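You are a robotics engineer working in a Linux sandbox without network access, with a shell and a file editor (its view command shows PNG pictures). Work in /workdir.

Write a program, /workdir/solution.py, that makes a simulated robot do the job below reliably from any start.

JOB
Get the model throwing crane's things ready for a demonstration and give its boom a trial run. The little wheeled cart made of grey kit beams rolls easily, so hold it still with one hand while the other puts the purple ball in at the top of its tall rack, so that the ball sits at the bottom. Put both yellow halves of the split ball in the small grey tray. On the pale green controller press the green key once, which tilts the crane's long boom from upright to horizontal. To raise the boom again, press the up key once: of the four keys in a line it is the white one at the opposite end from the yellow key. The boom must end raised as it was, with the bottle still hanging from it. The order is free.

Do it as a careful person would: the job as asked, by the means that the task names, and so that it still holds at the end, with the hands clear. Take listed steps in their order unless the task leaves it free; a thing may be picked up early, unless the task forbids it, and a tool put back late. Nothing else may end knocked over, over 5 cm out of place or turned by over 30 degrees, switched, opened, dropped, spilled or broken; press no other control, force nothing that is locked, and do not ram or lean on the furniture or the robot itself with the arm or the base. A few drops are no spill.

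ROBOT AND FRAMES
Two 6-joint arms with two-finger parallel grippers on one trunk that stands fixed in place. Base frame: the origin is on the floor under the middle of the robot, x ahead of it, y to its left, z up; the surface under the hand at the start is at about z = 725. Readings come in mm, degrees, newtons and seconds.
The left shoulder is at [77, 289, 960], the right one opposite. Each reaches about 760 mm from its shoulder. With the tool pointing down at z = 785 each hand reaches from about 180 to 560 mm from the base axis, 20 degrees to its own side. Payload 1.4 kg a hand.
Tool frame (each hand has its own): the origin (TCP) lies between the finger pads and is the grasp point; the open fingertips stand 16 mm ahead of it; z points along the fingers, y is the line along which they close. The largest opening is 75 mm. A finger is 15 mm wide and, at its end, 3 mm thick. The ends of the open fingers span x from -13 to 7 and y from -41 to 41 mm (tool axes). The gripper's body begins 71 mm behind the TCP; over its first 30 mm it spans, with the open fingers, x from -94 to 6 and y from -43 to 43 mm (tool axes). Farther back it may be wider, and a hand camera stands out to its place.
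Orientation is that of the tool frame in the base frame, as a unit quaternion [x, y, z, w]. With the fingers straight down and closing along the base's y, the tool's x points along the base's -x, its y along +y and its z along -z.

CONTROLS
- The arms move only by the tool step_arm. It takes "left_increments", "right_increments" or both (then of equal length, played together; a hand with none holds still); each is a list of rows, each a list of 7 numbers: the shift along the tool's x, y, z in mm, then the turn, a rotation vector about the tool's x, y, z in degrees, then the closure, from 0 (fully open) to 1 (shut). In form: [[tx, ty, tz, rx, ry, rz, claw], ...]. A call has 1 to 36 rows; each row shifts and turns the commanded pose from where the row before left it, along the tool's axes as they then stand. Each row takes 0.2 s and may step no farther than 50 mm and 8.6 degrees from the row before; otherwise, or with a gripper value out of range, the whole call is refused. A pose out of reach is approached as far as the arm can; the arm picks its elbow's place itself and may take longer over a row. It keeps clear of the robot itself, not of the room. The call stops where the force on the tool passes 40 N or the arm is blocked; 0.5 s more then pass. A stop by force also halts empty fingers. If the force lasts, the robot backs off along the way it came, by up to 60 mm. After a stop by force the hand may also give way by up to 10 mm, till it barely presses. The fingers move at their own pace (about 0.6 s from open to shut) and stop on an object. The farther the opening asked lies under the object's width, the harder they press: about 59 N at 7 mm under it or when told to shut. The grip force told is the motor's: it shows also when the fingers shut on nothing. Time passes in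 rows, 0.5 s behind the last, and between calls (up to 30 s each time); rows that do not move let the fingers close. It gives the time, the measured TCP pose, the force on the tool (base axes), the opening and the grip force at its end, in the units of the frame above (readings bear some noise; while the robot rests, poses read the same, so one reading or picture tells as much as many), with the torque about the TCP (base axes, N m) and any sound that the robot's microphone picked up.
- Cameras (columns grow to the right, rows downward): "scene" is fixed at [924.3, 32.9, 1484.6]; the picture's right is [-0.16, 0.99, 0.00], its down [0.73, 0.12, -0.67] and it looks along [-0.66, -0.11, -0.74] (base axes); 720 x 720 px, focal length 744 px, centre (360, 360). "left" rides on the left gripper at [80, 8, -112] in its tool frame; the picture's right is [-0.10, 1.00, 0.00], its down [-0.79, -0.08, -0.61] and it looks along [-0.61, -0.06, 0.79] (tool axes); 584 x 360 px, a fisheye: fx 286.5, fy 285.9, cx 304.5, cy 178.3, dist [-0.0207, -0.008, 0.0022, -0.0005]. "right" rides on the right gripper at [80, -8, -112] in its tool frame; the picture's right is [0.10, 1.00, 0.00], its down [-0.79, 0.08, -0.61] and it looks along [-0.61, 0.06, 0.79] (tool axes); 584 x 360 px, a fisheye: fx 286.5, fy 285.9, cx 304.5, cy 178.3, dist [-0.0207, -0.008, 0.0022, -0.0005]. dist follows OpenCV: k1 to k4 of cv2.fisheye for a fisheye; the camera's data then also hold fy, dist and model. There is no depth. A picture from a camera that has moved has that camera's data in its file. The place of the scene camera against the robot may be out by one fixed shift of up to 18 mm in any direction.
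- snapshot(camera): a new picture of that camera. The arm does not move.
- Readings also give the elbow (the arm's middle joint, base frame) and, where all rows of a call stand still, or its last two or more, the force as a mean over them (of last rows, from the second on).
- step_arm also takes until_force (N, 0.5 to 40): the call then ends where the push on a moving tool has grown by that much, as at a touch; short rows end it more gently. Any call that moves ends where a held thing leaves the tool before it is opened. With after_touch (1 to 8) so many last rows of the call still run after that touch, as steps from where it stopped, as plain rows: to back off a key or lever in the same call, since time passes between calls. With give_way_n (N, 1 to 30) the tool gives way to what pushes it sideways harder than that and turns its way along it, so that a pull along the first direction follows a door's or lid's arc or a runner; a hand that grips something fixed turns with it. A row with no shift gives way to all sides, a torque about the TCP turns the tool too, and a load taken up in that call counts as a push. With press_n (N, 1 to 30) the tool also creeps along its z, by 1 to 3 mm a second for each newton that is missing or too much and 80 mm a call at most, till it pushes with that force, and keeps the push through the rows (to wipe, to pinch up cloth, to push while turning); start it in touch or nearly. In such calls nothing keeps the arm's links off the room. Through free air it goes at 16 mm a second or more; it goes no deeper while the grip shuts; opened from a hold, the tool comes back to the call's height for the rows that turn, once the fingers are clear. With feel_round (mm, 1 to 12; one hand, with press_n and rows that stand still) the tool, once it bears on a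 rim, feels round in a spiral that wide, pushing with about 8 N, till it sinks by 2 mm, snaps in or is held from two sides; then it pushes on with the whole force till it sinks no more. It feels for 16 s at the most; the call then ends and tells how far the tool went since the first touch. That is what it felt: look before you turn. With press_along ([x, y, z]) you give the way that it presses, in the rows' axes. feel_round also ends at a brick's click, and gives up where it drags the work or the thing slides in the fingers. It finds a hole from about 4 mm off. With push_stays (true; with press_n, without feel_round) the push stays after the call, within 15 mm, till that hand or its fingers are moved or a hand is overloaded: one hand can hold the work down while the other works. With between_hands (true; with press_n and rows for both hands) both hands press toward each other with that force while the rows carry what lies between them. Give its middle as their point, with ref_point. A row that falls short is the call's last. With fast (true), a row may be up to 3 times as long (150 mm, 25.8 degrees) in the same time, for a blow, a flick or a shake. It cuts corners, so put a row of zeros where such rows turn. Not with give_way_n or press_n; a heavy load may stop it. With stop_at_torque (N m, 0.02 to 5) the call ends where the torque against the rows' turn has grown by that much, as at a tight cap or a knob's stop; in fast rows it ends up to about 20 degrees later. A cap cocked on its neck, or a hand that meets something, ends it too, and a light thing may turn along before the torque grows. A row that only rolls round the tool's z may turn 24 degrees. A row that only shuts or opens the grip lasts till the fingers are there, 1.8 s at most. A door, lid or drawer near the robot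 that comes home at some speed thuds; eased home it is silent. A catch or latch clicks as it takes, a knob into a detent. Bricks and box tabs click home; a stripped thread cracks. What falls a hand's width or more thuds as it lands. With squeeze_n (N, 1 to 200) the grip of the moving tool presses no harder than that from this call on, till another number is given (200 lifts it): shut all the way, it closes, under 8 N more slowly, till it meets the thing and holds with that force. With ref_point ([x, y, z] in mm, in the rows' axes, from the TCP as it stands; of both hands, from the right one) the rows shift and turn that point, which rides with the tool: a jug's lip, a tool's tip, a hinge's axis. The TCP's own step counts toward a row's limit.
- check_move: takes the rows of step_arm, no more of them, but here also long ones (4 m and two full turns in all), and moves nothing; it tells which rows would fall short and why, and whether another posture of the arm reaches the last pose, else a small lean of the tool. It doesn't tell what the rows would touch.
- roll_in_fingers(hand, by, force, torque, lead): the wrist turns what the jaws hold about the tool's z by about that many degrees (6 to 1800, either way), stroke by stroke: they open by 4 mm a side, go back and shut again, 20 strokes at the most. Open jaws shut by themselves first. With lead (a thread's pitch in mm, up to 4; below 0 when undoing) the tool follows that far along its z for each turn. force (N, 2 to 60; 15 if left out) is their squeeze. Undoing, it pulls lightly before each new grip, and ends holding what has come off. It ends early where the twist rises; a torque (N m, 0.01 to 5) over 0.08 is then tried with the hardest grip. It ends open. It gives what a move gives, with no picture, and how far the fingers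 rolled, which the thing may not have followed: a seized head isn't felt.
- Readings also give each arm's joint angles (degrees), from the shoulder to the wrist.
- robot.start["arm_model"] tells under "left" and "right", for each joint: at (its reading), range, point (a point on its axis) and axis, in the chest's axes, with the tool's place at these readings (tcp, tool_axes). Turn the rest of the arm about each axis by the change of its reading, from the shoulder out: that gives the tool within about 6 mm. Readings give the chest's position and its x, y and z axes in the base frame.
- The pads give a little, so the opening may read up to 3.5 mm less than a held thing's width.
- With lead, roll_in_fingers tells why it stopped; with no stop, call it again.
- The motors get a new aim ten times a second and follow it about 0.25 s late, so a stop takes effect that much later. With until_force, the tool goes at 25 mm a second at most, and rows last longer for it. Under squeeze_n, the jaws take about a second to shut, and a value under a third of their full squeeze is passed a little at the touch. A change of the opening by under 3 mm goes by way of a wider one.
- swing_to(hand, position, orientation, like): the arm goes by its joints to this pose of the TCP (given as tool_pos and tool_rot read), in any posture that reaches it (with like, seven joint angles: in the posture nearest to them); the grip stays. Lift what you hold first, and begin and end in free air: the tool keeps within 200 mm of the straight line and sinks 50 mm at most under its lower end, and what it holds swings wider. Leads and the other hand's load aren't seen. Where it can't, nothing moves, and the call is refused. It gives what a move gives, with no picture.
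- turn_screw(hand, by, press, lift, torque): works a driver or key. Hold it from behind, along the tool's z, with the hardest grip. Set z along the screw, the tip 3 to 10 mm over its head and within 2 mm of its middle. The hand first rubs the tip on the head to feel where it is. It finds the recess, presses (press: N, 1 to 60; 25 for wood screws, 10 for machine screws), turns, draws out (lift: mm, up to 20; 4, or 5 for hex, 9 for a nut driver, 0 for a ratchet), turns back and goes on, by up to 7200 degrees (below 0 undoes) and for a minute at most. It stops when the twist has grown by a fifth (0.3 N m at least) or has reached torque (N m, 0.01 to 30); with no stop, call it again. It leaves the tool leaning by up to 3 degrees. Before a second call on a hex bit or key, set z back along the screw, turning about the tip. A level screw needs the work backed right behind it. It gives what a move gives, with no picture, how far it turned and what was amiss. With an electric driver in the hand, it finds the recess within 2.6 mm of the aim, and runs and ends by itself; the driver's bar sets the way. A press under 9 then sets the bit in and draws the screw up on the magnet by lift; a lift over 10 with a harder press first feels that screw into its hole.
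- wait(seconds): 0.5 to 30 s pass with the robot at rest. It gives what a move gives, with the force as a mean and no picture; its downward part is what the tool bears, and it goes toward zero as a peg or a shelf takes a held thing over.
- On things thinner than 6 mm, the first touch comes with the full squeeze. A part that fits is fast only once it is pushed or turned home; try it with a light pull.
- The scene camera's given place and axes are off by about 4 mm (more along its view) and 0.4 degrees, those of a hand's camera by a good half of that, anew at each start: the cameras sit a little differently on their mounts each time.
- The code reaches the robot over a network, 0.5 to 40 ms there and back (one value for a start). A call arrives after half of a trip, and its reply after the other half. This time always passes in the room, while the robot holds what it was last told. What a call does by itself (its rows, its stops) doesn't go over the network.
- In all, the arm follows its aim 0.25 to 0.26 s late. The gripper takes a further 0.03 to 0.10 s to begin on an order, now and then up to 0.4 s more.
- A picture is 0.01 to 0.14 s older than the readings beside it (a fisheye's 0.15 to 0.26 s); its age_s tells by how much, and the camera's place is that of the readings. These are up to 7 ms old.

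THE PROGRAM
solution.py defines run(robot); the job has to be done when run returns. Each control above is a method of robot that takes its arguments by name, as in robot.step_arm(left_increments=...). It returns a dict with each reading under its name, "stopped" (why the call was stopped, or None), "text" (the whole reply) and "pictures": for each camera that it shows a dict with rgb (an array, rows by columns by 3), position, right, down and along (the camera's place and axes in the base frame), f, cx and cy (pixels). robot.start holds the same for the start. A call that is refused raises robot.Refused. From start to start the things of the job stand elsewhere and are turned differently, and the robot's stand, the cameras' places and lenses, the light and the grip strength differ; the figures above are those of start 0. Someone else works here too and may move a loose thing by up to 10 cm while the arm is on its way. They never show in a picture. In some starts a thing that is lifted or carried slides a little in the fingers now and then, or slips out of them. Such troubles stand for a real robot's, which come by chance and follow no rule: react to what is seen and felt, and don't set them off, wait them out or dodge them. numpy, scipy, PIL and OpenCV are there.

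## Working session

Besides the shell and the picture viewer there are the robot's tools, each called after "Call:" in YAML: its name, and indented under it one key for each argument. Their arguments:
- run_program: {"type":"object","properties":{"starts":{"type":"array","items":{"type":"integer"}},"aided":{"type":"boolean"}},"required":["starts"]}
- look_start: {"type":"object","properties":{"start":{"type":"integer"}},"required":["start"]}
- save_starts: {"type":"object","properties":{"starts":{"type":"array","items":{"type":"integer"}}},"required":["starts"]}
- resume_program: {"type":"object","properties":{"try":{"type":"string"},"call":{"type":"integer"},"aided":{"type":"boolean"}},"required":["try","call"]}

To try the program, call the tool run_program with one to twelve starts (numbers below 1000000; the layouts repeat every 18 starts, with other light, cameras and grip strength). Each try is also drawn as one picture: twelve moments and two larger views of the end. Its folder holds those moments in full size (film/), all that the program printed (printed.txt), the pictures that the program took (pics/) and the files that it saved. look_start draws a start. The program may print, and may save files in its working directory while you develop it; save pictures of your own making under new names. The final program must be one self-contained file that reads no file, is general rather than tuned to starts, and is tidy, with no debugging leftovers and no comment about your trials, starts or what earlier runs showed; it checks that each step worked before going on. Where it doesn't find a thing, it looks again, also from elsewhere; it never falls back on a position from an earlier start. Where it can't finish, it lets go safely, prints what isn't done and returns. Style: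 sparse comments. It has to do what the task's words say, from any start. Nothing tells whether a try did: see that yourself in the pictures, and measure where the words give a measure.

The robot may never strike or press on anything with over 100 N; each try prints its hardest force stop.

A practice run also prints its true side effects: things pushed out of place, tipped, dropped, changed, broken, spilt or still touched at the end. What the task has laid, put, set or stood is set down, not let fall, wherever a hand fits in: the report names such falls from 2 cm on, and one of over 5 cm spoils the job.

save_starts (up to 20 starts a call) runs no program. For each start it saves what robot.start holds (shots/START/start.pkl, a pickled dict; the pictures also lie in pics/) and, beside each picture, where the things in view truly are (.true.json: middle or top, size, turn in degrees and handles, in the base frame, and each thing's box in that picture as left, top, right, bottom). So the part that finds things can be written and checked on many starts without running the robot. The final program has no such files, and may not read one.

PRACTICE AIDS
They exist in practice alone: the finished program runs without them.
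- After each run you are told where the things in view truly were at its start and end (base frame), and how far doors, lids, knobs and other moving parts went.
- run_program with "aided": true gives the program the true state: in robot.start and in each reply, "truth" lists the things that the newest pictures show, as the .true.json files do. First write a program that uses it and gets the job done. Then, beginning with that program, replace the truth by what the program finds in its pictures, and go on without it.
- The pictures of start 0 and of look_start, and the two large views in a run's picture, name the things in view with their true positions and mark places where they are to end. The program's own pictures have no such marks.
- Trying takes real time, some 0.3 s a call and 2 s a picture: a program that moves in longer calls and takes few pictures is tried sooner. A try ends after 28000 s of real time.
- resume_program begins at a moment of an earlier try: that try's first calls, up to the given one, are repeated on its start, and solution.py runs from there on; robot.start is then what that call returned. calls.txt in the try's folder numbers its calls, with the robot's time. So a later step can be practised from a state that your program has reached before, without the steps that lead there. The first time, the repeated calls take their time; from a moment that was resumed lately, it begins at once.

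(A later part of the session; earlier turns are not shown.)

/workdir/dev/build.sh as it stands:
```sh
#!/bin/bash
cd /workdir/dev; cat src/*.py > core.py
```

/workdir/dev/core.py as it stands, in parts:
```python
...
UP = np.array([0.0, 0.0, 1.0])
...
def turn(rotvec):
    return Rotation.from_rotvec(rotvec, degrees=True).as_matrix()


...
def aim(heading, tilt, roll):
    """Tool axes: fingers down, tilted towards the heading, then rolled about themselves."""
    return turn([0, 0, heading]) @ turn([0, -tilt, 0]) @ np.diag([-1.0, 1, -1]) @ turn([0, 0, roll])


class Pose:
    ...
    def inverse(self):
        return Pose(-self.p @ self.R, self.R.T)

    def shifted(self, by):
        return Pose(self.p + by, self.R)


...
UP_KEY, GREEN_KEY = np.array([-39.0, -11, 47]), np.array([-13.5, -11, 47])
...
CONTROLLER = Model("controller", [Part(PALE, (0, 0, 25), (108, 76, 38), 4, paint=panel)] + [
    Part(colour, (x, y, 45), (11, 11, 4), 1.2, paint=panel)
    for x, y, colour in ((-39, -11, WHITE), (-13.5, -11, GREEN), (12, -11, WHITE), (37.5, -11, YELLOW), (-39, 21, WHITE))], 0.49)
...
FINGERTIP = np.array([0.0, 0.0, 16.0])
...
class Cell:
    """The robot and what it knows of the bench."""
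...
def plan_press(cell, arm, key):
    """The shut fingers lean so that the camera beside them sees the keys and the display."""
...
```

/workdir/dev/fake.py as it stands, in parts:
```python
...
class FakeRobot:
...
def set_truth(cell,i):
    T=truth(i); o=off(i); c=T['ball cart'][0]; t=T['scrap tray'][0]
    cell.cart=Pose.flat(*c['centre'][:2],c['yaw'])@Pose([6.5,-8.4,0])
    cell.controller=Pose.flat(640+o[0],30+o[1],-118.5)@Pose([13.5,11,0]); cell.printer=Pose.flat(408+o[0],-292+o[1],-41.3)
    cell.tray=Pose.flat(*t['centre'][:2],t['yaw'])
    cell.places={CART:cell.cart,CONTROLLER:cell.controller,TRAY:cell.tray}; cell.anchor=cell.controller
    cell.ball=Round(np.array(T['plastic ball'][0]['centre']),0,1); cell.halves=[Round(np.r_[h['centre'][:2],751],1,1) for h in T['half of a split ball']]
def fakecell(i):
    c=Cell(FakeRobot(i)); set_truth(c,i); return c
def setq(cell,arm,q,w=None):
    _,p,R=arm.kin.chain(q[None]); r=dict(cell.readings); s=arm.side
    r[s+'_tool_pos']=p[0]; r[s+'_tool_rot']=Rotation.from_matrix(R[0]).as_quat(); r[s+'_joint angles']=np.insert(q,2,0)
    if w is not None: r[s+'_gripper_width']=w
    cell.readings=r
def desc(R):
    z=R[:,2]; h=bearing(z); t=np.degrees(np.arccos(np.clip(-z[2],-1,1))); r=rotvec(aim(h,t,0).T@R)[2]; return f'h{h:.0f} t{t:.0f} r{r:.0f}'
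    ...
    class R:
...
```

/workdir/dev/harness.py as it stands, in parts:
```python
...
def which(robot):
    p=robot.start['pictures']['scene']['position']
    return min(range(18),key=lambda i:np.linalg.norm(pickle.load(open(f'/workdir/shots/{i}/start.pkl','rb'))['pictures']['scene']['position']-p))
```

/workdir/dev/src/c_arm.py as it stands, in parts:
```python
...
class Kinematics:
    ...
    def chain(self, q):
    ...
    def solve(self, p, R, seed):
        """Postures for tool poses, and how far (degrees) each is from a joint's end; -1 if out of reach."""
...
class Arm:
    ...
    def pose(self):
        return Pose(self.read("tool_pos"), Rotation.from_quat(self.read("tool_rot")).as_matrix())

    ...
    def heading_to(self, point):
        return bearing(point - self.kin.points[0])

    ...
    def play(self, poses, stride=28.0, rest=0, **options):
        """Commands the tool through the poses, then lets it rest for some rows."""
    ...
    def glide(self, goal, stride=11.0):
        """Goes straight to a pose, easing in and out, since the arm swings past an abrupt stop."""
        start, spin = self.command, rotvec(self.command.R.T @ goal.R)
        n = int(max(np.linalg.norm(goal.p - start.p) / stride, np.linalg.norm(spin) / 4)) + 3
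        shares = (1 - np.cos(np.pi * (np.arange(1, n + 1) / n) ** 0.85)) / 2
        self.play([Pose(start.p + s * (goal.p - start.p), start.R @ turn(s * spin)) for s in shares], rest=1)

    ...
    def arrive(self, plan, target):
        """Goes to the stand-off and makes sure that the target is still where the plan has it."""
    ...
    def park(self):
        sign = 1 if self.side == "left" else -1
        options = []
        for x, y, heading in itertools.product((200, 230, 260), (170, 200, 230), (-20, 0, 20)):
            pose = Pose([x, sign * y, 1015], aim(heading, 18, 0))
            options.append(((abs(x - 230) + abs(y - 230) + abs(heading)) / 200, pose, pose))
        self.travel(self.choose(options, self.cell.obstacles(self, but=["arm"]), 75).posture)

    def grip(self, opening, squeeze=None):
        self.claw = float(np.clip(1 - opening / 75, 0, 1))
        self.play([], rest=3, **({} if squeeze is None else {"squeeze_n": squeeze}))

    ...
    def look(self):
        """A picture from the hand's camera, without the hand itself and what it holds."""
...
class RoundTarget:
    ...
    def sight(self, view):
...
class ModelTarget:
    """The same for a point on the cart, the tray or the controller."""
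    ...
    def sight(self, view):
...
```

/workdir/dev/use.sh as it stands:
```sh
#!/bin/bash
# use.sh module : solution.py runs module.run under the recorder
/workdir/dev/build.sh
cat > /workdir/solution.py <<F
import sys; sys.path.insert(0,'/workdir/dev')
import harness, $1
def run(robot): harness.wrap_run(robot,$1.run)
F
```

```bash
cd /workdir/dev; cat jerr.py; python jerr.py 15 0 left 4 24 | cut -c1-200;  python jerr.py 14 0 left 4 40 | cut -c1-200
```

```text
from fake import *
import sys
r,i,side=sys.argv[1],int(sys.argv[2]),sys.argv[3]; a,b=int(sys.argv[4]),int(sys.argv[5])
C=pickle.load(open(f'/workdir/runs/{int(r):03d}_start{i}/calls.pkl','rb'))
s=load(i%18); kin=Kinematics(s,side); cmd=Pose(s[side+'_tool_pos'],Rotation.from_quat(s[side+'_tool_rot']).as_matrix())
last=np.array(s[side+'_joint angles'])[JOINTS]; lastq=last
for n,(name,kw,r) in enumerate(C,1):
    if name=='snapshot' or 'clock' not in r: continue
    rows=kw.get(side+'_increments',[])
    for row in rows: cmd=cmd@Pose(row[:3],turn(row[3:6]))
    P=Pose(r[side+'_tool_pos'],Rotation.from_quat(r[side+'_tool_rot']).as_matrix())
    q=np.array(r[side+'_joint angles'])[JOINTS]
    (qc,qm),_=kin.solve(np.array([cmd.p,P.p]),np.array([cmd.R,P.R]),q)
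    if a<=n<=b and (rows or name=='wait'): print(f'{n:3d} {name[:4]} {len(rows):2d} {r["clock"]:5.1f} dcmd',np.array2string(qc-last,formatter={'float':lambda x:f'{x:6.1f}'}),'err',np.array2string(qm-qc,formatter={'float':lambda x:f'{x:5.1f}'}),'tcp',P.p-cmd.p,'q3',q[2], r['stopped'] or '')
    last=qc
    if r['stopped']: cmd=P
  5 step  5  15.1 dcmd [   0.5    0.5   -5.1    4.7    0.3    0.4] err [ -0.1  -0.5   0.2  -0.1  -0.3  -0.1] tcp [0.5 0.  4. ] q3 63.5 
  7 step  8  18.2 dcmd [  -0.0   12.1  -14.4    2.3   -0.0   -0.0] err [ -0.1  -0.8   0.6  -0.5  -0.2  -0.0] tcp [ 0.8 -0.4  6. ] q3 49.1 
  9 step 10  22.4 dcmd [   0.3   -2.3   11.4   -9.1    0.2    0.2] err [ -0.1   1.4  -0.9   0.7  -0.3  -0.3] tcp [ -1.    1.6 -11. ] q3 59.2 
 10 step 36  30.2 dcmd [   0.4   -1.1   10.1   -9.0    0.2    0.3] err [ -0.1  -0.1  -1.7  -1.4   0.7  -0.4] tcp [12.6 -4.7 16.6] q3 68.8 
 11 step 11  32.9 dcmd [  -0.6    4.7  -27.1   22.4   -0.4   -0.5] err [  0.2  -0.4   0.0  -0.3   0.5  -0.1] tcp [ 0.8 -1.2  5. ] q3 43.2 
 12 step  5  34.5 dcmd [   0.1   -1.3    6.3   -5.0    0.0    0.1] err [  0.1   1.7  -0.8   0.6   0.5  -0.2] tcp [ -1.9   1.6 -14.4] q3 48.6 
 14 step  9  38.0 dcmd [  -0.0   -2.7   11.4   -8.6   -0.0   -0.0] err [  0.2   1.6  -0.9   0.8   0.5  -0.1] tcp [ -2.2   0.8 -12. ] q3 60.1 
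 15 step 27  43.9 dcmd [   0.2   -1.0   10.1   -9.0    0.1    0.2] err [  0.1   0.1  -1.9  -1.2   0.8  -0.2] tcp [11.7 -6.1 15.6] q3 69.2 
 16 step 11  46.6 dcmd [  -0.4    4.5  -26.8   22.2   -0.3   -0.3] err [  0.1  -0.5   0.4  -0.6   0.4  -0.1] tcp [ 0.7 -1.1  4.5] q3 44.8 
 17 step  5  48.2 dcmd [   0.1   -1.2    6.1   -4.9    0.0    0.1] err [  0.1   1.3  -0.6   0.3   0.3   0.0] tcp [ -1.3   1.1 -11.1] q3 49.7 
 19 step 10  51.9 dcmd [   0.2   -2.2   10.7   -8.4    0.1    0.2] err [ -0.1   1.3  -0.3   0.2   0.3  -0.2] tcp [ -1.5   2.5 -11.9] q3 60.7 
 20 step 19  56.2 dcmd [   0.4   -0.9    9.9   -8.9    0.3    0.3] err [ -0.1   0.0  -1.9  -1.3   0.8  -0.4] tcp [12.8 -4.5 16.1] q3 69.1 
 21 step 11  59.0 dcmd [  -0.6    4.3  -26.5   22.1   -0.4   -0.5] err [  0.1   0.4  -1.3   0.4   0.4  -0.0] tcp [ 2.3 -1.4  4.4] q3 43.4 
 22 step  5  60.5 dcmd [   0.1   -1.2    6.1   -4.9    0.0    0.1] err [  0.0   1.7  -1.1   0.7   0.4  -0.1] tcp [ -1.    1.3 -12.6] q3 49.4 
 24 step  9  64.1 dcmd [   0.1   -2.2   10.5   -8.3    0.1    0.1] err [ -0.0   1.7  -1.2   0.8   0.3  -0.1] tcp [ -0.6   1.9 -11.6] q3 59.7 
  5 step  5  15.6 dcmd [   0.5    0.7   -5.7    5.0    0.3    0.4] err [ -0.1  -0.8   0.4  -0.3  -0.2   0.1] tcp [0.5 0.2 5.9] q3 63.4 
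  7 step  7  18.9 dcmd [   0.1   12.3  -15.3    2.9    0.1    0.1] err [ -0.1  -0.9   1.0  -0.9  -0.2  -0.0] tcp [1.2 0.1 5.7] q3 48.2 
  9 step  6  22.0 dcmd [   0.4   -1.9   11.6   -9.7    0.2    0.3] err [ -0.3   0.9  -0.3   0.1  -0.2  -0.3] tcp [ 0.5  3.  -7.9] q3 58.7 
 10 step  3  23.1 dcmd [   0.3   -0.7    1.1   -0.4    0.2    0.3] err [ -0.2   1.0  -0.1   0.2  -0.3  -0.4] tcp [ -1.3   2.7 -10.4] q3 60.0 
 11 step  1  23.9 dcmd [   0.0   -0.2    2.1   -1.9    0.0    0.0] err [ -0.2   0.4   0.0  -0.5  -0.1  -0.3] tcp [ 1.3  1.3 -3.3] q3 62.2 
 12 step  1  24.6 dcmd [   0.0   -0.0    0.6   -0.6    0.0    0.0] err [ -0.2   0.5  -0.5  -0.1  -0.1  -0.3] tcp [ 2.3  1.1 -2.1] q3 62.4 
 13 step  1  25.4 dcmd [   0.0   -0.0    0.6   -0.6    0.0    0.0] err [ -0.2   0.4  -0.4  -0.3   0.0  -0.3] tcp [ 2.9  0.8 -0. ] q3 63.1 
 14 step  1  26.1 dcmd [   0.0   -0.0    0.6   -0.6    0.0    0.0] err [ -0.2   0.2  -0.4  -0.6   0.2  -0.4] tcp [3.8 0.3 1.9] q3 63.6 
 15 step  1  26.8 dcmd [   0.0   -0.0    0.6   -0.6    0.0    0.0] err [ -0.2   0.3  -0.7  -0.4   0.1  -0.4] tcp [4.7 0.1 2.7] q3 64.0 
 16 step  1  27.6 dcmd [   0.0   -0.0    0.6   -0.6    0.0    0.0] err [ -0.1   0.3  -1.2  -0.1   0.3  -0.4] tcp [ 5.6 -0.5  4.8] q3 64.3 
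 17 step  1  28.3 dcmd [   0.0   -0.0    0.6   -0.6    0.0    0.0] err [ -0.2   0.0  -0.8  -0.6   0.3  -0.4] tcp [ 6.4 -0.8  7. ] q3 65.1 
 18 step  1  29.1 dcmd [   0.0   -0.0    0.6   -0.6    0.0    0.0] err [ -0.1  -0.0  -1.0  -0.7   0.6  -0.3] tcp [ 7.1 -1.4  9.1] q3 65.5 
 19 step  1  29.8 dcmd [   0.0    0.0    0.6   -0.6    0.0    0.0] err [ -0.1  -0.0  -1.5  -0.2   0.6  -0.3] tcp [ 7.9 -2.  11.1] q3 65.6 
 20 step  1  30.6 dcmd [   0.0    0.0    0.5   -0.6    0.0    0.0] err [  0.0  -0.2  -1.2  -0.6   0.9  -0.4] tcp [ 8.5 -2.5 13.1] q3 66.3 
 21 step  1  31.3 dcmd [   0.0    0.0    0.5   -0.6    0.0    0.0] err [ -0.0  -0.5  -1.0  -1.0   0.9  -0.5] tcp [ 9.3 -2.9 15.6] q3 67.0 
 22 step  1  32.1 dcmd [   0.0    0.0    0.5   -0.5    0.0    0.0] err [ -0.1  -0.5  -1.4  -0.8   0.9  -0.5] tcp [10.8 -2.5 17.2] q3 67.3 
 23 step  1  32.8 dcmd [   0.0    0.0    0.5   -0.5    0.0    0.0] err [ -0.1  -0.8  -1.1  -1.3   1.1  -0.5] tcp [11.4 -3.1 19.6] q3 68.0 
 24 step  1  33.6 dcmd [   0.0    0.0    0.5   -0.5    0.0    0.0] err [ -0.1  -0.8  -1.3  -1.1   1.1  -0.5] tcp [12.4 -3.2 21.4] q3 68.4 
 25 step  1  34.3 dcmd [   0.0    0.0    0.5   -0.5    0.0    0.0] err [ -0.0  -0.9  -1.5  -1.1   1.3  -0.4] tcp [13.2 -3.8 23.6] q3 68.7 
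 26 wait  0  35.8 dcmd [   0.0    0.0    0.0    0.0    0.0    0.0] err [ -0.0  -0.9  -1.5  -1.1   1.3  -0.4] tcp [13.2 -3.7 23.7] q3 68.7 
 27 wait  0  37.4 dcmd [   0.0    0.0    0.0    0.0    0.0    0.0] err [ -0.0  -0.9  -1.5  -1.1   1.3  -0.4] tcp [13.2 -3.7 23.7] q3 68.7 
 28 step  1  38.1 dcmd [  -0.0   -0.1   -0.8    0.9   -0.0   -0.0] err [ -0.0  -0.9  -0.6  -2.0   1.4  -0.4] tcp [11.9 -2.3 20.3] q3 68.8 
 29 step  1  38.9 dcmd [  -0.0   -0.1   -0.8    0.9   -0.0   -0.0] err [ -0.0  -1.0   0.2  -2.8   1.3  -0.5] tcp [10.2 -1.9 17.2] q3 68.7 
 30 step  1  39.6 dcmd [  -0.0   -0.0   -0.8    0.9   -0.0   -0.0] err [  0.1  -1.0   0.3  -2.0   1.3  -0.4] tcp [ 7.5 -1.6 15.6] q3 67.9 
 31 step  1  40.4 dcmd [  -0.0   -0.0   -0.9    0.9   -0.0   -0.0] err [  0.1  -1.1   0.7  -1.8   1.0  -0.4] tcp [ 4.9 -0.7 12.1] q3 67.4 
 32 step  1  41.1 dcmd [  -0.0   -0.0   -0.9    0.9   -0.0   -0.0] err [  0.1  -1.0   0.7  -0.6   0.8  -0.3] tcp [1.8 0.6 8.6] q3 66.7 
 33 step  1  41.8 dcmd [  -0.0    0.0   -0.9    0.9   -0.0   -0.0] err [  0.0  -1.0   0.9  -0.8   0.6  -0.4] tcp [1.  0.8 7.4] q3 65.8 
 34 step  1  42.6 dcmd [  -0.0    0.0   -1.0    0.9   -0.0   -0.0] err [  0.0  -0.8   0.6  -0.6   0.6  -0.4] tcp [1.4 0.6 6.4] q3 64.6 
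 35 step  1  43.3 dcmd [  -0.0    0.1   -1.0    0.9   -0.0   -0.0] err [  0.1  -0.7   0.7  -0.7   0.6  -0.3] tcp [1.1 0.5 5.6] q3 63.6 
 36 step  1  44.1 dcmd [  -0.0    0.1   -1.0    1.0   -0.0   -0.0] err [  0.1  -0.7   0.8  -0.7   0.6  -0.4] tcp [0.4 0.6 4.1] q3 62.8 
 37 step  1  44.8 dcmd [  -0.0    0.1   -1.1    1.0   -0.0   -0.0] err [  0.0  -0.8   1.1  -0.9   0.4  -0.3] tcp [0.4 0.9 4.4] q3 62.0 
 38 step  1  45.6 dcmd [  -0.0    0.1   -1.1    1.0   -0.0   -0.0] err [  0.0  -0.8   1.0  -0.9   0.4  -0.3] tcp [0.6 1.  4.5] q3 60.8 
 39 step  1  46.3 dcmd [  -0.0    0.1   -1.1    1.0   -0.0   -0.0] err [  0.0  -0.7   0.5  -0.5   0.5  -0.3] tcp [1.4 0.6 6. ] q3 59.4 
 40 step  5  47.9 dcmd [  -0.5    2.6  -10.8    8.1   -0.3   -0.4] err [  0.2  -1.0   0.9  -0.7   0.5   0.0] tcp [-0.1 -1.4  7.1] q3 48.8 
```

```bash
cd /workdir/dev; cat > x7.py <<'E'
from fake import *
import harness
CFG=[(58,90,25,25,1.4,0,21),(58,90,25,25,5,0,21),(58,90,25,25,14,0,30),(58,70,25,25,1.4,0,21),(58,90,15,15,1.4,0,21),(42,90,15,18,1.4,0,21),(42,70,25,25,1.4,0,21),(42,90,25,25,1.4,.15,18),(42,90,25,25,14,0,30),(42,90,0,25,1.4,0,21)]
def run(robot):
    c=Cell(robot); set_truth(c,harness.which(robot)); L,R=c.left,c.right
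    R.park(); L.grip(0); key=GREEN_KEY; ctl=c.places[CONTROLLER]
    plan=plan_press(c,L,key); target=ModelTarget(CONTROLLER,ctl,key); L.arrive(plan,target)
    hd=L.heading_to(ctl(key)); F=turn([0,0,hd]); inward=-F[:,0]; way=lambda s:np.sin(np.radians(s))*inward-np.cos(np.radians(s))*UP
    for cfg in CFG:
        tilt,roll,s1,s2,v,rho,deep=cfg; Rm=aim(hd+3,tilt,roll); goal=Pose(ctl(key)-Rm@FINGERTIP,Rm); d1,d2=way(s1),way(s2)
        L.glide(goal.shifted(target.offset-45*d1)); target.sight(L.look()); top=goal.shifted(target.offset+2*inward); out=[]
        for k in range(6):
            L.glide(top.shifted(-22*d1),stride=8); pre=c.readings['text'].count('click')
            lag=L.command.p-L.pose.p; side=lag-(lag@d1)*d1; a=top.shifted(side+max(0,lag@d1)*d1); start=L.command
            n1=int(np.ceil(np.linalg.norm(a.p-start.p)/max(v,1.8))); n2=int(np.ceil(deep/v))
            ps=[start.shifted((a.p-start.p)*(j+1)/n1) for j in range(n1)]
            for j in range(n2):
                s=deep*(j+1)/n2; Rr=turn(F[:,1]*rho*s)@a.R; ps.append(Pose(a(FINGERTIP)+s*d2-Rr@FINGERTIP,Rr))
            L.play(ps[-36:]); t=[x for x in c.readings['truth'] if x['name']=='level key']; tip=(L.pose(FINGERTIP)-top(FINGERTIP))@F
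            out.append(f"{pre or ''}{'+' if pre else ''}{c.readings['text'].count('click')}({t[0]['now']:.1f},{tip[0]:.0f})")
            L.glide(top.shifted(-45*d1),stride=20)
            if 'click' in c.readings['text']: out.append('B')
        print('CFG',cfg,' '.join(out),t[0]['centre'][:2])
E
./use.sh x7
```

```text
(no output)
```

Call:
run_program:
  starts: [0,6]
  aided: true

```text
start 0: the program ran to its end; ended at 596 s after 206 calls; force stops 0; side effects: none; picture: runs/016_start0/film.png
truly, at the start (base frame, mm): ball cart middle [323.0, -133.0, 834.0], turned -87.0 degrees; plastic ball middle [499.0, -235.0, 751.0], turned -77.0 degrees; cart ball rack top [315.0, -140.0, 770.0], turned -87.0 degrees; half of a split ball middle [525.0, 155.0, 738.0], turned -55.0 degrees; grey scrap tray top [431.0, 78.0, 728.0], turned -135.0 degrees; half of a split ball middle [502.0, -35.0, 738.0], turned -135.0 degrees; level key middle [640.0, 30.0, 770.0], slid to -0.0 (shut 0.0, open 2.0); up key middle [652.0, 52.0, 770.0], slid to -0.0 (shut 0.0, open 2.0); ball gate middle [282.0, -138.0, 781.0], turned to 0.0 degrees (shut 0.0, open 95.0); cart lamp key middle [379.0, -130.0, 796.0], slid to -0.0 (shut 0.0, open 2.0); cart wheel middle [362.0, -198.0, 753.0], turned to 0.0 degrees (shut 0.0, open 360.0); cart wheel middle [355.0, -65.0, 753.0], turned to 0.0 degrees (shut 0.0, open 360.0); cart front wheel middle [254.0, -190.0, 736.0], turned to 0.0 degrees (shut 0.0, open 360.0); cart front wheel middle [249.0, -83.0, 736.0], turned to 0.0 degrees (shut 0.0, open 360.0); scrap tray middle [431.0, 78.0, 742.0], turned -135.0 degrees; angle sensor cable middle [586.0, 183.0, 810.0]
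truly, at the end (base frame, mm): ball cart middle [323.0, -133.0, 834.0], turned -87.0 degrees; plastic ball middle [499.0, -235.0, 751.0], turned -77.0 degrees; cart ball rack top [315.0, -140.0, 770.0], turned -87.0 degrees; half of a split ball middle [525.0, 155.0, 738.0], turned -55.0 degrees; grey scrap tray top [431.0, 78.0, 728.0], turned -135.0 degrees; half of a split ball middle [502.0, -35.0, 738.0], turned -135.0 degrees; level key middle [636.0, 33.0, 770.0], slid to -0.0 (shut 0.0, open 2.0); up key middle [649.0, 55.0, 770.0], slid to -0.0 (shut 0.0, open 2.0); arm key middle [623.0, 9.0, 770.0], slid to -0.0 (shut 0.0, open 2.0); throw key middle [610.0, -14.0, 770.0], slid to -0.0 (shut 0.0, open 2.0); controller power key middle [677.0, 40.0, 770.0], slid to -0.0 (shut 0.0, open 2.0); crane controller middle [640.0, 14.0, 747.0], turned -119.0 degrees; catch motor cable middle [695.0, -70.0, 732.0]; boom catch middle [773.0, 98.0, 790.0], turned to -0.0 degrees (shut 0.0, open 20.0); winch motor cable middle [625.0, 154.0, 745.0]; winch motor pinion middle [682.0, 169.0, 777.0], turned to 1058.8 degrees (shut 0.0, open 360.0)
truly, parts that move: level key slides from 0 (shut) to 2 (open) mm: -0 at the start, -0 to 2 on the way, -0 at the end; up key slides from 0 (shut) to 2 (open) mm: -0 at the start, -0 to -0 on the way, -0 at the end; ball gate turns from 0 (shut) to 95 (open) degrees: 0 at the start, 0 to 0 on the way, 0 at the end; cart lamp key slides from 0 (shut) to 2 (open) mm: -0 at the start, -0 to -0 on the way, -0 at the end; cart wheel turns from 0 (shut) to 360 (open) degrees: 0 at the start, 0 to 0 on the way, 0 at the end; cart wheel turns from 0 (shut) to 360 (open) degrees: 0 at the start, 0 to 0 on the way, 0 at the end; cart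 front wheel turns from 0 (shut) to 360 (open) degrees: 0 at the start, 0 to 0 on the way, 0 at the end; cart front wheel turns from 0 (shut) to 360 (open) degrees: 0 at the start, 0 to 0 on the way, 0 at the end
'heard: click, click, click, click']
CFG (42, 90, 0, 25, 1.4, 0, 21) 0(-0.0,9) 1(2.0,5) 4(2.0,4) 0(-0.0,6) 0(-0.0,4) 0(-0.0,4) [637.0, 32.0]
real 873

start 6: the program ran to its end; ended at 611 s after 204 calls; force stops 0; side effects: none; picture: runs/016_start6/film.png
truly, at the start (base frame, mm): ball cart middle [389.0, -38.0, 834.0], turned -105.0 degrees; plastic ball middle [532.0, -138.0, 751.0], turned -172.0 degrees; half of a split ball middle [534.0, 231.0, 738.0], turned -139.0 degrees; grey scrap tray top [434.0, 171.0, 728.0], turned 41.0 degrees; half of a split ball middle [502.0, 35.0, 738.0], turned -135.0 degrees; level key middle [640.0, 100.0, 770.0], slid to -0.0 (shut 0.0, open 2.0); up key middle [652.0, 123.0, 770.0], slid to -0.0 (shut 0.0, open 2.0); ball gate middle [348.0, -30.0, 781.0], turned to 0.0 degrees (shut 0.0, open 95.0); cart lamp key middle [443.0, -52.0, 796.0], slid to -0.0 (shut 0.0, open 2.0); cart wheel middle [406.0, -112.0, 753.0], turned to 0.0 degrees (shut 0.0, open 360.0); cart front wheel middle [306.0, -71.0, 736.0], turned to 0.0 degrees (shut 0.0, open 360.0); scrap tray middle [434.0, 171.0, 742.0], turned 41.0 degrees; printer front flap middle [279.0, -385.0, 935.0], turned to -0.0 degrees (shut 0.0, open 88.0); cart front wheel middle [334.0, 32.0, 736.0], turned to 0.0 degrees (shut 0.0, open 360.0); cart wheel middle [440.0, 18.0, 753.0], turned to 0.0 degrees (shut 0.0, open 360.0); angle sensor cable middle [586.0, 253.0, 810.0]
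truly, at the end (base frame, mm): ball cart middle [389.0, -38.0, 834.0], turned -105.0 degrees; plastic ball middle [532.0, -138.0, 751.0], turned -172.0 degrees; cart ball rack top [379.0, -41.0, 770.0], turned -105.0 degrees; half of a split ball middle [534.0, 231.0, 738.0], turned -139.0 degrees; grey scrap tray top [434.0, 171.0, 728.0], turned 41.0 degrees; half of a split ball middle [502.0, 35.0, 738.0], turned -135.0 degrees; level key middle [642.0, 103.0, 770.0], slid to -0.0 (shut 0.0, open 2.0); up key middle [653.0, 126.0, 770.0], slid to -0.0 (shut 0.0, open 2.0); arm key middle [629.0, 79.0, 770.0], slid to -0.0 (shut 0.0, open 2.0); controller power key middle [682.0, 112.0, 770.0], slid to -0.0 (shut 0.0, open 2.0); throw key middle [618.0, 56.0, 770.0], slid to -0.0 (shut 0.0, open 2.0); crane controller middle [646.0, 84.0, 747.0], turned -117.0 degrees; catch motor cable middle [700.0, 0.0, 731.0]; winch motor cable middle [626.0, 224.0, 745.0]; boom catch middle [773.0, 168.0, 789.0], turned to -0.0 degrees (shut 0.0, open 20.0); winch motor pinion middle [682.0, 240.0, 776.0], turned to 1057.9 degrees (shut 0.0, open 360.0)
truly, parts that move: level key slides from 0 (shut) to 2 (open) mm: -0 at the start, -0 to 2 on the way, -0 at the end; up key slides from 0 (shut) to 2 (open) mm: -0 at the start, -0 to -0 on the way, -0 at the end; ball gate turns from 0 (shut) to 95 (open) degrees: 0 at the start, 0 to 0 on the way, 0 at the end; cart lamp key slides from 0 (shut) to 2 (open) mm: -0 at the start, -0 to -0 on the way, -0 at the end; cart wheel turns from 0 (shut) to 360 (open) degrees: 0 at the start, 0 to 0 on the way, 0 at the end; cart front wheel turns from 0 (shut) to 360 (open) degrees: 0 at the start, 0 to 0 on the way, 0 at the end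; printer front flap turns from 0 (shut) to 88 (open) degrees: -0 at the start, -0 to -0 on the way, -0 at the end; cart front wheel turns from 0 (shut) to 360 (open) degrees: 0 at the start, 0 to 0 on the way, 0 at the end
 click']
  !! 203 None ['heard: click']
CFG (42, 90, 0, 25, 1.4, 0, 21) 1(2.0,6) 1(2.0,7) 1(2.0,6) 1(2.0,6) 1(2.0,7) 1(2.0,6) [642.0, 103.0]
real 911
```

```bash
cd /workdir; grep -hE "CFG|Error|Trouble" runs/016_start*/out.txt
```

```text
CFG (58, 90, 25, 25, 1.4, 0, 21) 0(0.8,1) 0(0.5,-0) 0(0.3,0) 0(0.4,-1) 0(0.2,0) 0(0.3,0) [639.0, 30.0]
CFG (58, 90, 25, 25, 5, 0, 21) 1(1.0,-2) 0(0.1,-1) 0(0.0,-1) 1(0.7,-2) B 0(0.0,-1) 0(0.2,-1) [639.0, 30.0]
CFG (58, 90, 25, 25, 14, 0, 30) 0(0.8,-2) B 1(0.8,-3) 1(0.8,-2) 1(0.9,-3) 1(1.1,-3) 1(1.0,-2) [639.0, 30.0]
CFG (58, 70, 25, 25, 1.4, 0, 21) 1(2.0,2) 2(1.4,2) 0(1.1,2) 1(1.6,2) 1(2.0,2) 1(1.5,3) [639.0, 30.0]
CFG (58, 90, 15, 15, 1.4, 0, 21) 1(1.5,3) 1(1.5,5) 1(1.7,2) 1(1.4,3) 1(1.7,4) 1(1.7,4) [639.0, 30.0]
CFG (42, 90, 15, 18, 1.4, 0, 21) 2(0.2,8) 1(1.4,7) 1(1.0,7) 2(0.2,8) 1(0.3,8) 2(0.2,8) [638.0, 31.0]
CFG (42, 70, 25, 25, 1.4, 0, 21) 0(0.3,7) 0(0.8,7) 1(1.0,6) 1(0.5,7) 2(0.9,7) 1(1.1,6) [638.0, 31.0]
CFG (42, 90, 25, 25, 1.4, 0.15, 18) 1(1.0,1) 1(0.8,1) 0(0.7,-2) 0(0.5,-2) 1(0.5,-1) 0(0.5,-1) [638.0, 31.0]
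CFG (42, 90, 25, 25, 14, 0, 30) 1(0.7,6) 1(1.6,5) 1(1.5,5) 0(1.1,5) 1(1.1,5) 1(1.5,5) [637.0, 31.0]
CFG (42, 90, 0, 25, 1.4, 0, 21) 0(-0.0,9) 1(2.0,5) 4(2.0,4) 0(-0.0,6) 0(-0.0,4) 0(-0.0,4) [637.0, 32.0]
CFG (58, 90, 25, 25, 1.4, 0, 21) 1(2.0,4) 1(1.5,2) B 1(2.0,4) 1(1.7,3) 1(1.5,2) B 1(1.2,3) [640.0, 100.0]
CFG (58, 90, 25, 25, 5, 0, 21) 0(0.5,1) B 1(1.2,1) 1(1.3,1) B 1(1.2,2) 1(1.4,1) B 1(1.0,2) [640.0, 100.0]
CFG (58, 90, 25, 25, 14, 0, 30) 1(2.0,1) 1(2.0,0) 1(2.0,1) 1(2.0,1) 1(2.0,1) 2(2.0,1) [640.0, 100.0]
CFG (58, 70, 25, 25, 1.4, 0, 21) 1(1.7,3) B 1(1.9,-1) 1(2.0,1) 1(1.5,1) 0(0.8,0) B 1(1.3,2) [643.0, 101.0]
CFG (58, 90, 15, 15, 1.4, 0, 21) 1(2.0,7) 2(2.0,6) 1(2.0,6) 1(2.0,6) B 1(2.0,5) 1(2.0,6) [644.0, 102.0]
CFG (42, 90, 15, 18, 1.4, 0, 21) 1(2.0,7) 1(2.0,7) 1(2.0,6) 1(2.0,7) 1(2.0,7) 1(2.0,8) [644.0, 102.0]
CFG (42, 70, 25, 25, 1.4, 0, 21) 2(2.0,8) 1(2.0,7) 2(2.0,9) 1(2.0,9) 1(2.0,8) 1(2.0,7) [643.0, 103.0]
CFG (42, 90, 25, 25, 1.4, 0.15, 18) 0(0.1,1) 2(1.5,5) 1(1.1,6) 1(1.4,6) 1(1.1,5) 1(1.0,5) [643.0, 103.0]
CFG (42, 90, 25, 25, 14, 0, 30) 1(2.0,7) 0(0.5,14) 1(1.9,11) 1(1.4,11) 0(0.5,12) 0(0.8,12) [641.0, 103.0]
CFG (42, 90, 0, 25, 1.4, 0, 21) 1(2.0,6) 1(2.0,7) 1(2.0,6) 1(2.0,6) 1(2.0,7) 1(2.0,6) [642.0, 103.0]
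```

```bash
cd /workdir/dev
cat > x7.py <<'E'
from fake import *
import harness
CFG=[(t,w,v) for t in (44,58) for w,v in (('c',1.3),('c',4),('s',1.2),('s',4),('w',1),('w',3))]
W={'c':np.array([1,1,1,2,0,0.]),'s':np.array([0,1,0,0,0,0.]),'w':np.array([0,0,0,1,0,0.])}
DEEP={'c':24,'s':18,'w':9}
def stroke(L,pose,w):
    q,_=L.kin.solve(pose.p[None],pose.R[None],L.joints); _,p,R=L.kin.chain(q+np.vstack([np.zeros(6),0.1*np.eye(6)]))
    J=((p+R@FINGERTIP)[1:]-(p+R@FINGERTIP)[0])*10; u=-J[:,2]*w; u/=np.linalg.norm(u@J)
    def at(base,s):
        _,a,b=L.kin.chain(q+np.outer([0,s],u)); return base@Pose(a[0],b[0]).inverse()@Pose(a[1],b[1])
    return at,u@J,u
def run(robot):
    c=Cell(robot); set_truth(c,harness.which(robot)); L,R=c.left,c.right
    R.park(); L.grip(0); key=GREEN_KEY; ctl=c.places[CONTROLLER]
    plan=plan_press(c,L,key); target=ModelTarget(CONTROLLER,ctl,key); L.arrive(plan,target)
    hd=L.heading_to(ctl(key)); F=turn([0,0,hd]); inward=-F[:,0]
    for cfg in CFG:
        tilt,w,v=cfg; Rm=aim(hd+3,tilt,90); goal=Pose(ctl(key)-Rm@FINGERTIP,Rm)
        ap,d1,u1=stroke(L,goal.shifted(target.offset),W['c']); go,d2,u2=stroke(L,goal.shifted(target.offset),W[w])
        L.glide(ap(goal.shifted(target.offset),-50)); target.sight(L.look()); top=goal.shifted(target.offset+1.5*inward); out=[]
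        gap=8; hover=top.shifted(-gap*d2); fix=np.zeros(3); sh=2
        for k in range(7):
            base=hover.shifted(fix); L.glide(ap(base,-55),stride=14); pre=c.readings['text'].count('click')
            L.play([ap(base,-55+(55+sh)*s) for s in (1-np.cos(np.pi*(np.arange(1,15)/14)**.8))/2],rest=1); pre+=c.readings['text'].count('click')
            miss=hover(FINGERTIP)-L.pose(FINGERTIP); al=miss[2]/d1[2]; fix=fix+miss-al*d1; sh+=al-1
            if k==0: print(cfg,d1@F,d2@F,u1*30,'first miss',miss@F); continue
            g=(top(FINGERTIP)-L.pose(FINGERTIP))[2]/d2[2]; n=min(36,int(np.ceil((g+DEEP[w])/v))); start=L.command
            L.play([go(start,(g+DEEP[w])*(j+1)/n) for j in range(n)])
            t=[x for x in c.readings['truth'] if x['name']=='level key']; tip=(L.pose(FINGERTIP)-top(FINGERTIP))@F
            out.append(f"{pre or ''}{'+' if pre else ''}{c.readings['text'].count('click')}({t[0]['now']:.1f},{tip[0]:.0f},g{g:.0f})")
        print('CFG',cfg,' '.join(out),t[0]['centre'][:2],round(sh),fix@F)
        L.glide(ap(base,-55),stride=14)
E
./use.sh x7; python - <<'E'
import sys; sys.path.insert(0,'/workdir/dev')
from x7 import *
c=fakecell(0); L=c.left; p=plan_press(c,L,GREEN_KEY); setq(c,L,p.posture)
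for w in W:
    at,d,u=stroke(L,p.goal,W[w]); print(w,d*100,u*30,at(p.goal,30)(FINGERTIP)-p.goal(FINGERTIP),desc(at(p.goal,30).R))
E
```

```text
c [-39.2  23.4 -89. ] [-0.   1.6  1.   0.8 -0.   0. ] [-12.3   7.3 -26.3] h-19 t37 r91
s [-25.1  15.  -95.6] [-0.   2.7  0.   0.  -0.   0. ] [ -8.1   4.8 -28.5] h-19 t37 r91
w [-67.7  40.4 -61.6] [-0.   0.   0.   6.9 -0.   0. ] [-21.2  12.6 -17. ] h-18 t33 r92
```

Call:
run_program:
  starts: [0,6]
  aided: true

```text
start 0: the program ran to its end; ended at 820 s after 282 calls; force stops 0; side effects: none; picture: runs/017_start0/film.png
truly, at the start (base frame, mm): ball cart middle [323.0, -133.0, 834.0], turned -87.0 degrees; plastic ball middle [499.0, -235.0, 751.0], turned -77.0 degrees; cart ball rack top [315.0, -140.0, 770.0], turned -87.0 degrees; half of a split ball middle [525.0, 155.0, 738.0], turned -55.0 degrees; grey scrap tray top [431.0, 78.0, 728.0], turned -135.0 degrees; half of a split ball middle [502.0, -35.0, 738.0], turned -135.0 degrees; level key middle [640.0, 30.0, 770.0], slid to -0.0 (shut 0.0, open 2.0); up key middle [652.0, 52.0, 770.0], slid to -0.0 (shut 0.0, open 2.0); ball gate middle [282.0, -138.0, 781.0], turned to 0.0 degrees (shut 0.0, open 95.0); cart lamp key middle [379.0, -130.0, 796.0], slid to -0.0 (shut 0.0, open 2.0); cart wheel middle [362.0, -198.0, 753.0], turned to 0.0 degrees (shut 0.0, open 360.0); cart wheel middle [355.0, -65.0, 753.0], turned to 0.0 degrees (shut 0.0, open 360.0); cart front wheel middle [254.0, -190.0, 736.0], turned to 0.0 degrees (shut 0.0, open 360.0); cart front wheel middle [249.0, -83.0, 736.0], turned to 0.0 degrees (shut 0.0, open 360.0); scrap tray middle [431.0, 78.0, 742.0], turned -135.0 degrees; angle sensor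 cable middle [586.0, 183.0, 810.0]
truly, at the end (base frame, mm): ball cart middle [323.0, -133.0, 834.0], turned -87.0 degrees; plastic ball middle [499.0, -235.0, 751.0], turned -77.0 degrees; cart ball rack top [315.0, -140.0, 770.0], turned -87.0 degrees; half of a split ball middle [525.0, 155.0, 738.0], turned -55.0 degrees; grey scrap tray top [431.0, 78.0, 728.0], turned -135.0 degrees; half of a split ball middle [502.0, -35.0, 738.0], turned -135.0 degrees; level key middle [640.0, 30.0, 770.0], slid to -0.0 (shut 0.0, open 2.0); up key middle [652.0, 53.0, 770.0], slid to -0.0 (shut 0.0, open 2.0); arm key middle [627.0, 6.0, 770.0], slid to -0.0 (shut 0.0, open 2.0); controller power key middle [680.0, 37.0, 770.0], slid to -0.0 (shut 0.0, open 2.0); throw key middle [614.0, -17.0, 770.0], slid to -0.0 (shut 0.0, open 2.0); crane controller middle [643.0, 11.0, 747.0], turned -119.0 degrees; catch motor cable middle [697.0, -72.0, 731.0]; winch motor cable middle [627.0, 152.0, 744.0]; boom catch middle [773.0, 97.0, 787.0], turned to -0.0 degrees (shut 0.0, open 20.0); winch motor pinion middle [682.0, 169.0, 775.0], turned to 1058.6 degrees (shut 0.0, open 360.0)
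truly, parts that move: level key slides from 0 (shut) to 2 (open) mm: -0 at the start, -0 to 2 on the way, -0 at the end; up key slides from 0 (shut) to 2 (open) mm: -0 at the start, -0 to -0 on the way, -0 at the end; ball gate turns from 0 (shut) to 95 (open) degrees: 0 at the start, 0 to 0 on the way, 0 at the end; cart lamp key slides from 0 (shut) to 2 (open) mm: -0 at the start, -0 to -0 on the way, -0 at the end; cart wheel turns from 0 (shut) to 360 (open) degrees: 0 at the start, 0 to 0 on the way, 0 at the end; cart wheel turns from 0 (shut) to 360 (open) degrees: 0 at the start, 0 to 0 on the way, 0 at the end; cart front wheel turns from 0 (shut) to 360 (open) degrees: 0 at the start, 0 to 0 on the way, 0 at the end; cart front wheel turns from 0 (shut) to 360 (open) degrees: 0 at the start, 0 to 0 on the way, 0 at the end
: click']
CFG (58, 'w', 3) 1(1.3,-2,g12) 0(0.9,-2,g7) 1(1.2,-3,g8) 0(0.9,-2,g8) 1(1.2,-2,g10) 1(1.1,-2,g9) [640.0, 30.0] 5 [-0.9 -7.6  0. ]
real 1107

start 6: the program ran to its end; ended at 826 s after 280 calls; force stops 0; side effects: none; picture: runs/017_start6/film.png
truly, at the start (base frame, mm): ball cart middle [389.0, -38.0, 834.0], turned -105.0 degrees; plastic ball middle [532.0, -138.0, 751.0], turned -172.0 degrees; half of a split ball middle [534.0, 231.0, 738.0], turned -139.0 degrees; grey scrap tray top [434.0, 171.0, 728.0], turned 41.0 degrees; half of a split ball middle [502.0, 35.0, 738.0], turned -135.0 degrees; level key middle [640.0, 100.0, 770.0], slid to -0.0 (shut 0.0, open 2.0); up key middle [652.0, 123.0, 770.0], slid to -0.0 (shut 0.0, open 2.0); ball gate middle [348.0, -30.0, 781.0], turned to 0.0 degrees (shut 0.0, open 95.0); cart lamp key middle [443.0, -52.0, 796.0], slid to -0.0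 (shut 0.0, open 2.0); cart wheel middle [406.0, -112.0, 753.0], turned to 0.0 degrees (shut 0.0, open 360.0); cart front wheel middle [306.0, -71.0, 736.0], turned to 0.0 degrees (shut 0.0, open 360.0); scrap tray middle [434.0, 171.0, 742.0], turned 41.0 degrees; printer front flap middle [279.0, -385.0, 935.0], turned to -0.0 degrees (shut 0.0, open 88.0); cart front wheel middle [334.0, 32.0, 736.0], turned to 0.0 degrees (shut 0.0, open 360.0); cart wheel middle [440.0, 18.0, 753.0], turned to 0.0 degrees (shut 0.0, open 360.0); angle sensor cable middle [586.0, 253.0, 810.0]
truly, at the end (base frame, mm): ball cart middle [389.0, -38.0, 834.0], turned -105.0 degrees; plastic ball middle [532.0, -138.0, 751.0], turned -172.0 degrees; cart ball rack top [379.0, -41.0, 770.0], turned -105.0 degrees; half of a split ball middle [534.0, 231.0, 738.0], turned -139.0 degrees; grey scrap tray top [434.0, 171.0, 728.0], turned 41.0 degrees; half of a split ball middle [502.0, 35.0, 738.0], turned -135.0 degrees; level key middle [643.0, 101.0, 770.0], slid to -0.0 (shut 0.0, open 2.0); up key middle [656.0, 124.0, 770.0], slid to -0.0 (shut 0.0, open 2.0); arm key middle [630.0, 78.0, 770.0], slid to -0.0 (shut 0.0, open 2.0); controller power key middle [684.0, 109.0, 770.0], slid to -0.0 (shut 0.0, open 2.0); throw key middle [617.0, 55.0, 770.0], slid to -0.0 (shut 0.0, open 2.0); crane controller middle [646.0, 82.0, 747.0], turned -119.0 degrees; winch motor cable middle [628.0, 223.0, 744.0]; catch motor cable middle [698.0, -1.0, 731.0]; boom catch middle [773.0, 168.0, 787.0], turned to -0.0 degrees (shut 0.0, open 20.0); winch motor pinion middle [682.0, 239.0, 775.0], turned to 1058.3 degrees (shut 0.0, open 360.0)
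truly, parts that move: level key slides from 0 (shut) to 2 (open) mm: -0 at the start, -0 to 2 on the way, -0 at the end; up key slides from 0 (shut) to 2 (open) mm: -0 at the start, -0 to -0 on the way, -0 at the end; ball gate turns from 0 (shut) to 95 (open) degrees: 0 at the start, 0 to 0 on the way, 0 at the end; cart lamp key slides from 0 (shut) to 2 (open) mm: -0 at the start, -0 to -0 on the way, -0 at the end; cart wheel turns from 0 (shut) to 360 (open) degrees: 0 at the start, 0 to 0 on the way, 0 at the end; cart front wheel turns from 0 (shut) to 360 (open) degrees: 0 at the start, 0 to 0 on the way, 0 at the end; printer front flap turns from 0 (shut) to 88 (open) degrees: -0 at the start, -0 to -0 on the way, -0 at the end; cart front wheel turns from 0 (shut) to 360 (open) degrees: 0 at the start, 0 to 0 on the way, 0 at the end
]
CFG (58, 'w', 3) 0(-0.0,-3,g10) 1(1.5,-0,g9) 1(1.1,-2,g11) 1(1.4,-1,g6) 1(1.8,-0,g10) 0(-0.0,-3,g10) [643.0, 101.0] 5 [  6.1 -19.4   0. ]
real 1135
```

```bash
cd /workdir; grep -hE "CFG|Error|Trouble" runs/017_start*/out.txt; grep -h "first miss" runs/017_start*/out.txt | sed 's/.*first//' | tr '\n' ' '
```

```text
CFG (44, 'c', 1.3) 1(2.0,-1,g9) 1(2.0,0,g10) 1(2.0,-0,g8) 1(2.0,0,g7) 1(2.0,0,g10) 1(2.0,2,g5) [640.0, 30.0] 5 [-2.8 -1.1  0. ]
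CFG (44, 'c', 4) 1(2.0,-1,g12) 1(1.6,-0,g6) 1(2.0,-1,g10) 1(2.0,-3,g9) 1(1.8,-1,g9) 1(2.0,-1,g11) [640.0, 30.0] 7 [-3.8 -3.8  0. ]
CFG (44, 's', 1.2) 1(2.0,-1,g9) 1(2.0,-1,g7) 1+1(2.0,-0,g9) 1(2.0,-1,g7) 1(2.0,-0,g11) 1(1.9,-2,g5) [640.0, 30.0] 2 [-2.5  1.6  0. ]
CFG (44, 's', 4) 2(2.0,-1,g6) 2(2.0,1,g11) 1+2(2.0,1,g11) 1(2.0,-0,g7) 1+1(2.0,-1,g10) 1(2.0,-1,g10) [640.0, 30.0] 5 [-1.8  3.8 -0. ]
CFG (44, 'w', 1) 0(-0.0,-1,g1) 0(0.2,-3,g10) 0(0.1,-3,g13) 0(0.9,-2,g8) 0(0.3,-1,g5) 0(-0.0,-2,g8) [640.0, 30.0] -1 [-4.4  4.8  0. ]
CFG (44, 'w', 3) 0(0.1,-3,g4) 0(-0.0,-4,g11) 0(0.8,-4,g12) 0(1.0,-4,g10) 0(0.6,-3,g6) 0(0.4,-4,g8) [640.0, 30.0] 0 [-4.7  5.4  0. ]
CFG (58, 'c', 1.3) 1(1.7,-1,g8) 1(2.0,-0,g10) 1(1.7,0,g8) 1(1.9,0,g8) 1(2.0,0,g12) 1(1.8,1,g7) [640.0, 30.0] 2 [-7.5  4.2  0. ]
CFG (58, 'c', 4) 1(1.8,-0,g7) 1(2.0,-1,g10) 1(2.0,-0,g10) 1(2.0,0,g8) 1(1.9,1,g11) 1(2.0,0,g7) [640.0, 30.0] 2 [-6.6  1.9  0. ]
CFG (58, 's', 1.2) 1(1.1,1,g9) 1(1.7,-0,g10) 1(1.4,0,g9) 2(1.8,1,g11) 1(1.8,-1,g8) 1(1.6,-0,g10) [640.0, 30.0] 6 [-0.9 -3.2  0. ]
CFG (58, 's', 4) 2(1.5,1,g7) 1(1.3,1,g9) 2(1.9,2,g11) 1(1.4,1,g6) 1(1.9,1,g10) 1(2.0,1,g11) [640.0, 30.0] 7 [ 0.8 -5.7  0. ]
CFG (58, 'w', 1) 1(1.3,-3,g10) 1(1.2,-2,g9) 0(0.5,-1,g7) 0(0.8,-2,g9) 1(1.3,-1,g10) 0(0.5,-1,g6) [640.0, 30.0] 3 [-1.2 -7.3  0. ]
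CFG (58, 'w', 3) 1(1.3,-2,g12) 0(0.9,-2,g7) 1(1.2,-3,g8) 0(0.9,-2,g8) 1(1.2,-2,g10) 1(1.1,-2,g9) [640.0, 30.0] 5 [-0.9 -7.6  0. ]
CFG (44, 'c', 1.3) 1(2.0,1,g9) 1(2.0,2,g9) 1(2.0,-0,g9) 1(2.0,-1,g5) 1(2.0,-1,g10) 1(2.0,-0,g10) [640.0, 100.0] 10 [ 3.2 -0.4 -0. ]
CFG (44, 'c', 4) 2(1.6,-2,g7) 1(2.0,-0,g10) 1(1.5,-2,g8) 0(-0.0,-3,g8) 0(-0.0,-2,g12) 0(-0.0,-2,g8) [641.0, 100.0] 10 [ 4.  -0.9  0. ]
CFG (44, 's', 1.2) 1(2.0,-1,g10) 0(-0.0,-3,g6) 1(2.0,3,g10) 1+1(2.0,1,g7) 1(2.0,-2,g6) 1(2.0,1,g11) [642.0, 101.0] 6 [ 1.3 -6.3  0. ]
CFG (44, 's', 4) 1(2.0,-0,g9) 1(2.0,2,g9) 1(2.0,-1,g9) 1(2.0,-0,g10) 1+0(-0.0,-4,g6) 1(2.0,1,g10) [642.0, 101.0] 4 [ 0.8 -8.3 -0. ]
CFG (44, 'w', 1) 0(0.9,0,g8) 1(0.6,-0,g11) 0(0.6,0,g6) 0(1.0,2,g10) 0(1.0,0,g8) 0(1.0,0,g8) [642.0, 101.0] 1 [-0.8 -9.6 -0. ]
CFG (44, 'w', 3) 0(0.2,-3,g9) 0(1.0,0,g9) 2(1.4,-2,g10) 0(-0.0,-4,g10) 0(-0.0,-4,g11) 0(1.0,-1,g7) [642.0, 101.0] 3 [ 0.6 -8.   0. ]
CFG (58, 'c', 1.3) 1(2.0,-2,g11) 1(2.0,-1,g9) 1(2.0,-1,g7) 1(2.0,-1,g11) 1(2.0,-1,g11) 1(2.0,-1,g8) [642.0, 101.0] 7 [ 6.5 -9.   0. ]
CFG (58, 'c', 4) 1(2.0,-0,g8) 1(2.0,0,g11) 1(2.0,1,g9) 1(2.0,-0,g8) 1(2.0,0,g11) 1(2.0,-0,g7) [642.0, 101.0] 8 [  5.2 -10.5   0. ]
CFG (58, 's', 1.2) 1(1.7,2,g7) 1(1.7,-2,g10) 1(1.9,2,g6) 1(2.0,3,g11) 1(2.0,2,g8) 1(1.5,1,g7) [643.0, 101.0] 5 [  4.7 -14.8   0. ]
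CFG (58, 's', 4) 1(1.9,3,g9) 1(1.8,1,g8) 1(1.4,2,g10) 1(1.6,2,g8) 1(2.0,2,g10) 1(2.0,2,g9) [643.0, 101.0] 6 [  5.4 -16.5   0. ]
CFG (58, 'w', 1) 1(1.4,0,g8) 1(1.9,1,g11) 1(1.6,1,g6) 1(2.0,1,g8) 1(1.9,-1,g10) 1(2.0,0,g9) [643.0, 101.0] 5 [  3.8 -18.2  -0. ]
CFG (58, 'w', 3) 0(-0.0,-3,g10) 1(1.5,-0,g9) 1(1.1,-2,g11) 1(1.4,-1,g6) 1(1.8,-0,g10) 0(-0.0,-3,g10) [643.0, 101.0] 5 [  6.1 -19.4   0. ]
 miss [-2.7 -1.2 -8.6]  miss [-5.6 -0.3 -2.9]  miss [-7.3 -2.9 -5.8]  miss [-3.4  2.3 -2.7]  miss [-4.8  3.3 -5.2]  miss [-7.1  4.8 -2.4]  miss [-6.   4.6 -1.7]  miss [-8.6  2.9 -1.9]  miss [-7.4  1.8 -1.7]  miss [-1.8 -3.1 -5.3]  miss [-1.5 -4.2 -3.7]  miss [-2.2 -6.5 -2.7]  miss [-3.6 -1.  -8.7]  miss [-2.1  1.2 -9. ]  miss [ 0.1 -0.3 -7.8]  miss [-0.3 -6.  -3.3]  miss [-0.3 -8.7 -3.8]  miss [-3.1 -7.3 -2. ]  miss [-2.1 -6.8 -2.1]  miss [ 3.2 -9.9 -7.2]  miss [ 1.1 -9.  -7.2]  miss [  3.2 -14.9  -5. ]  miss [  2.7 -14.6  -5.5]  miss [  0.8 -17.2  -2.8] 
```

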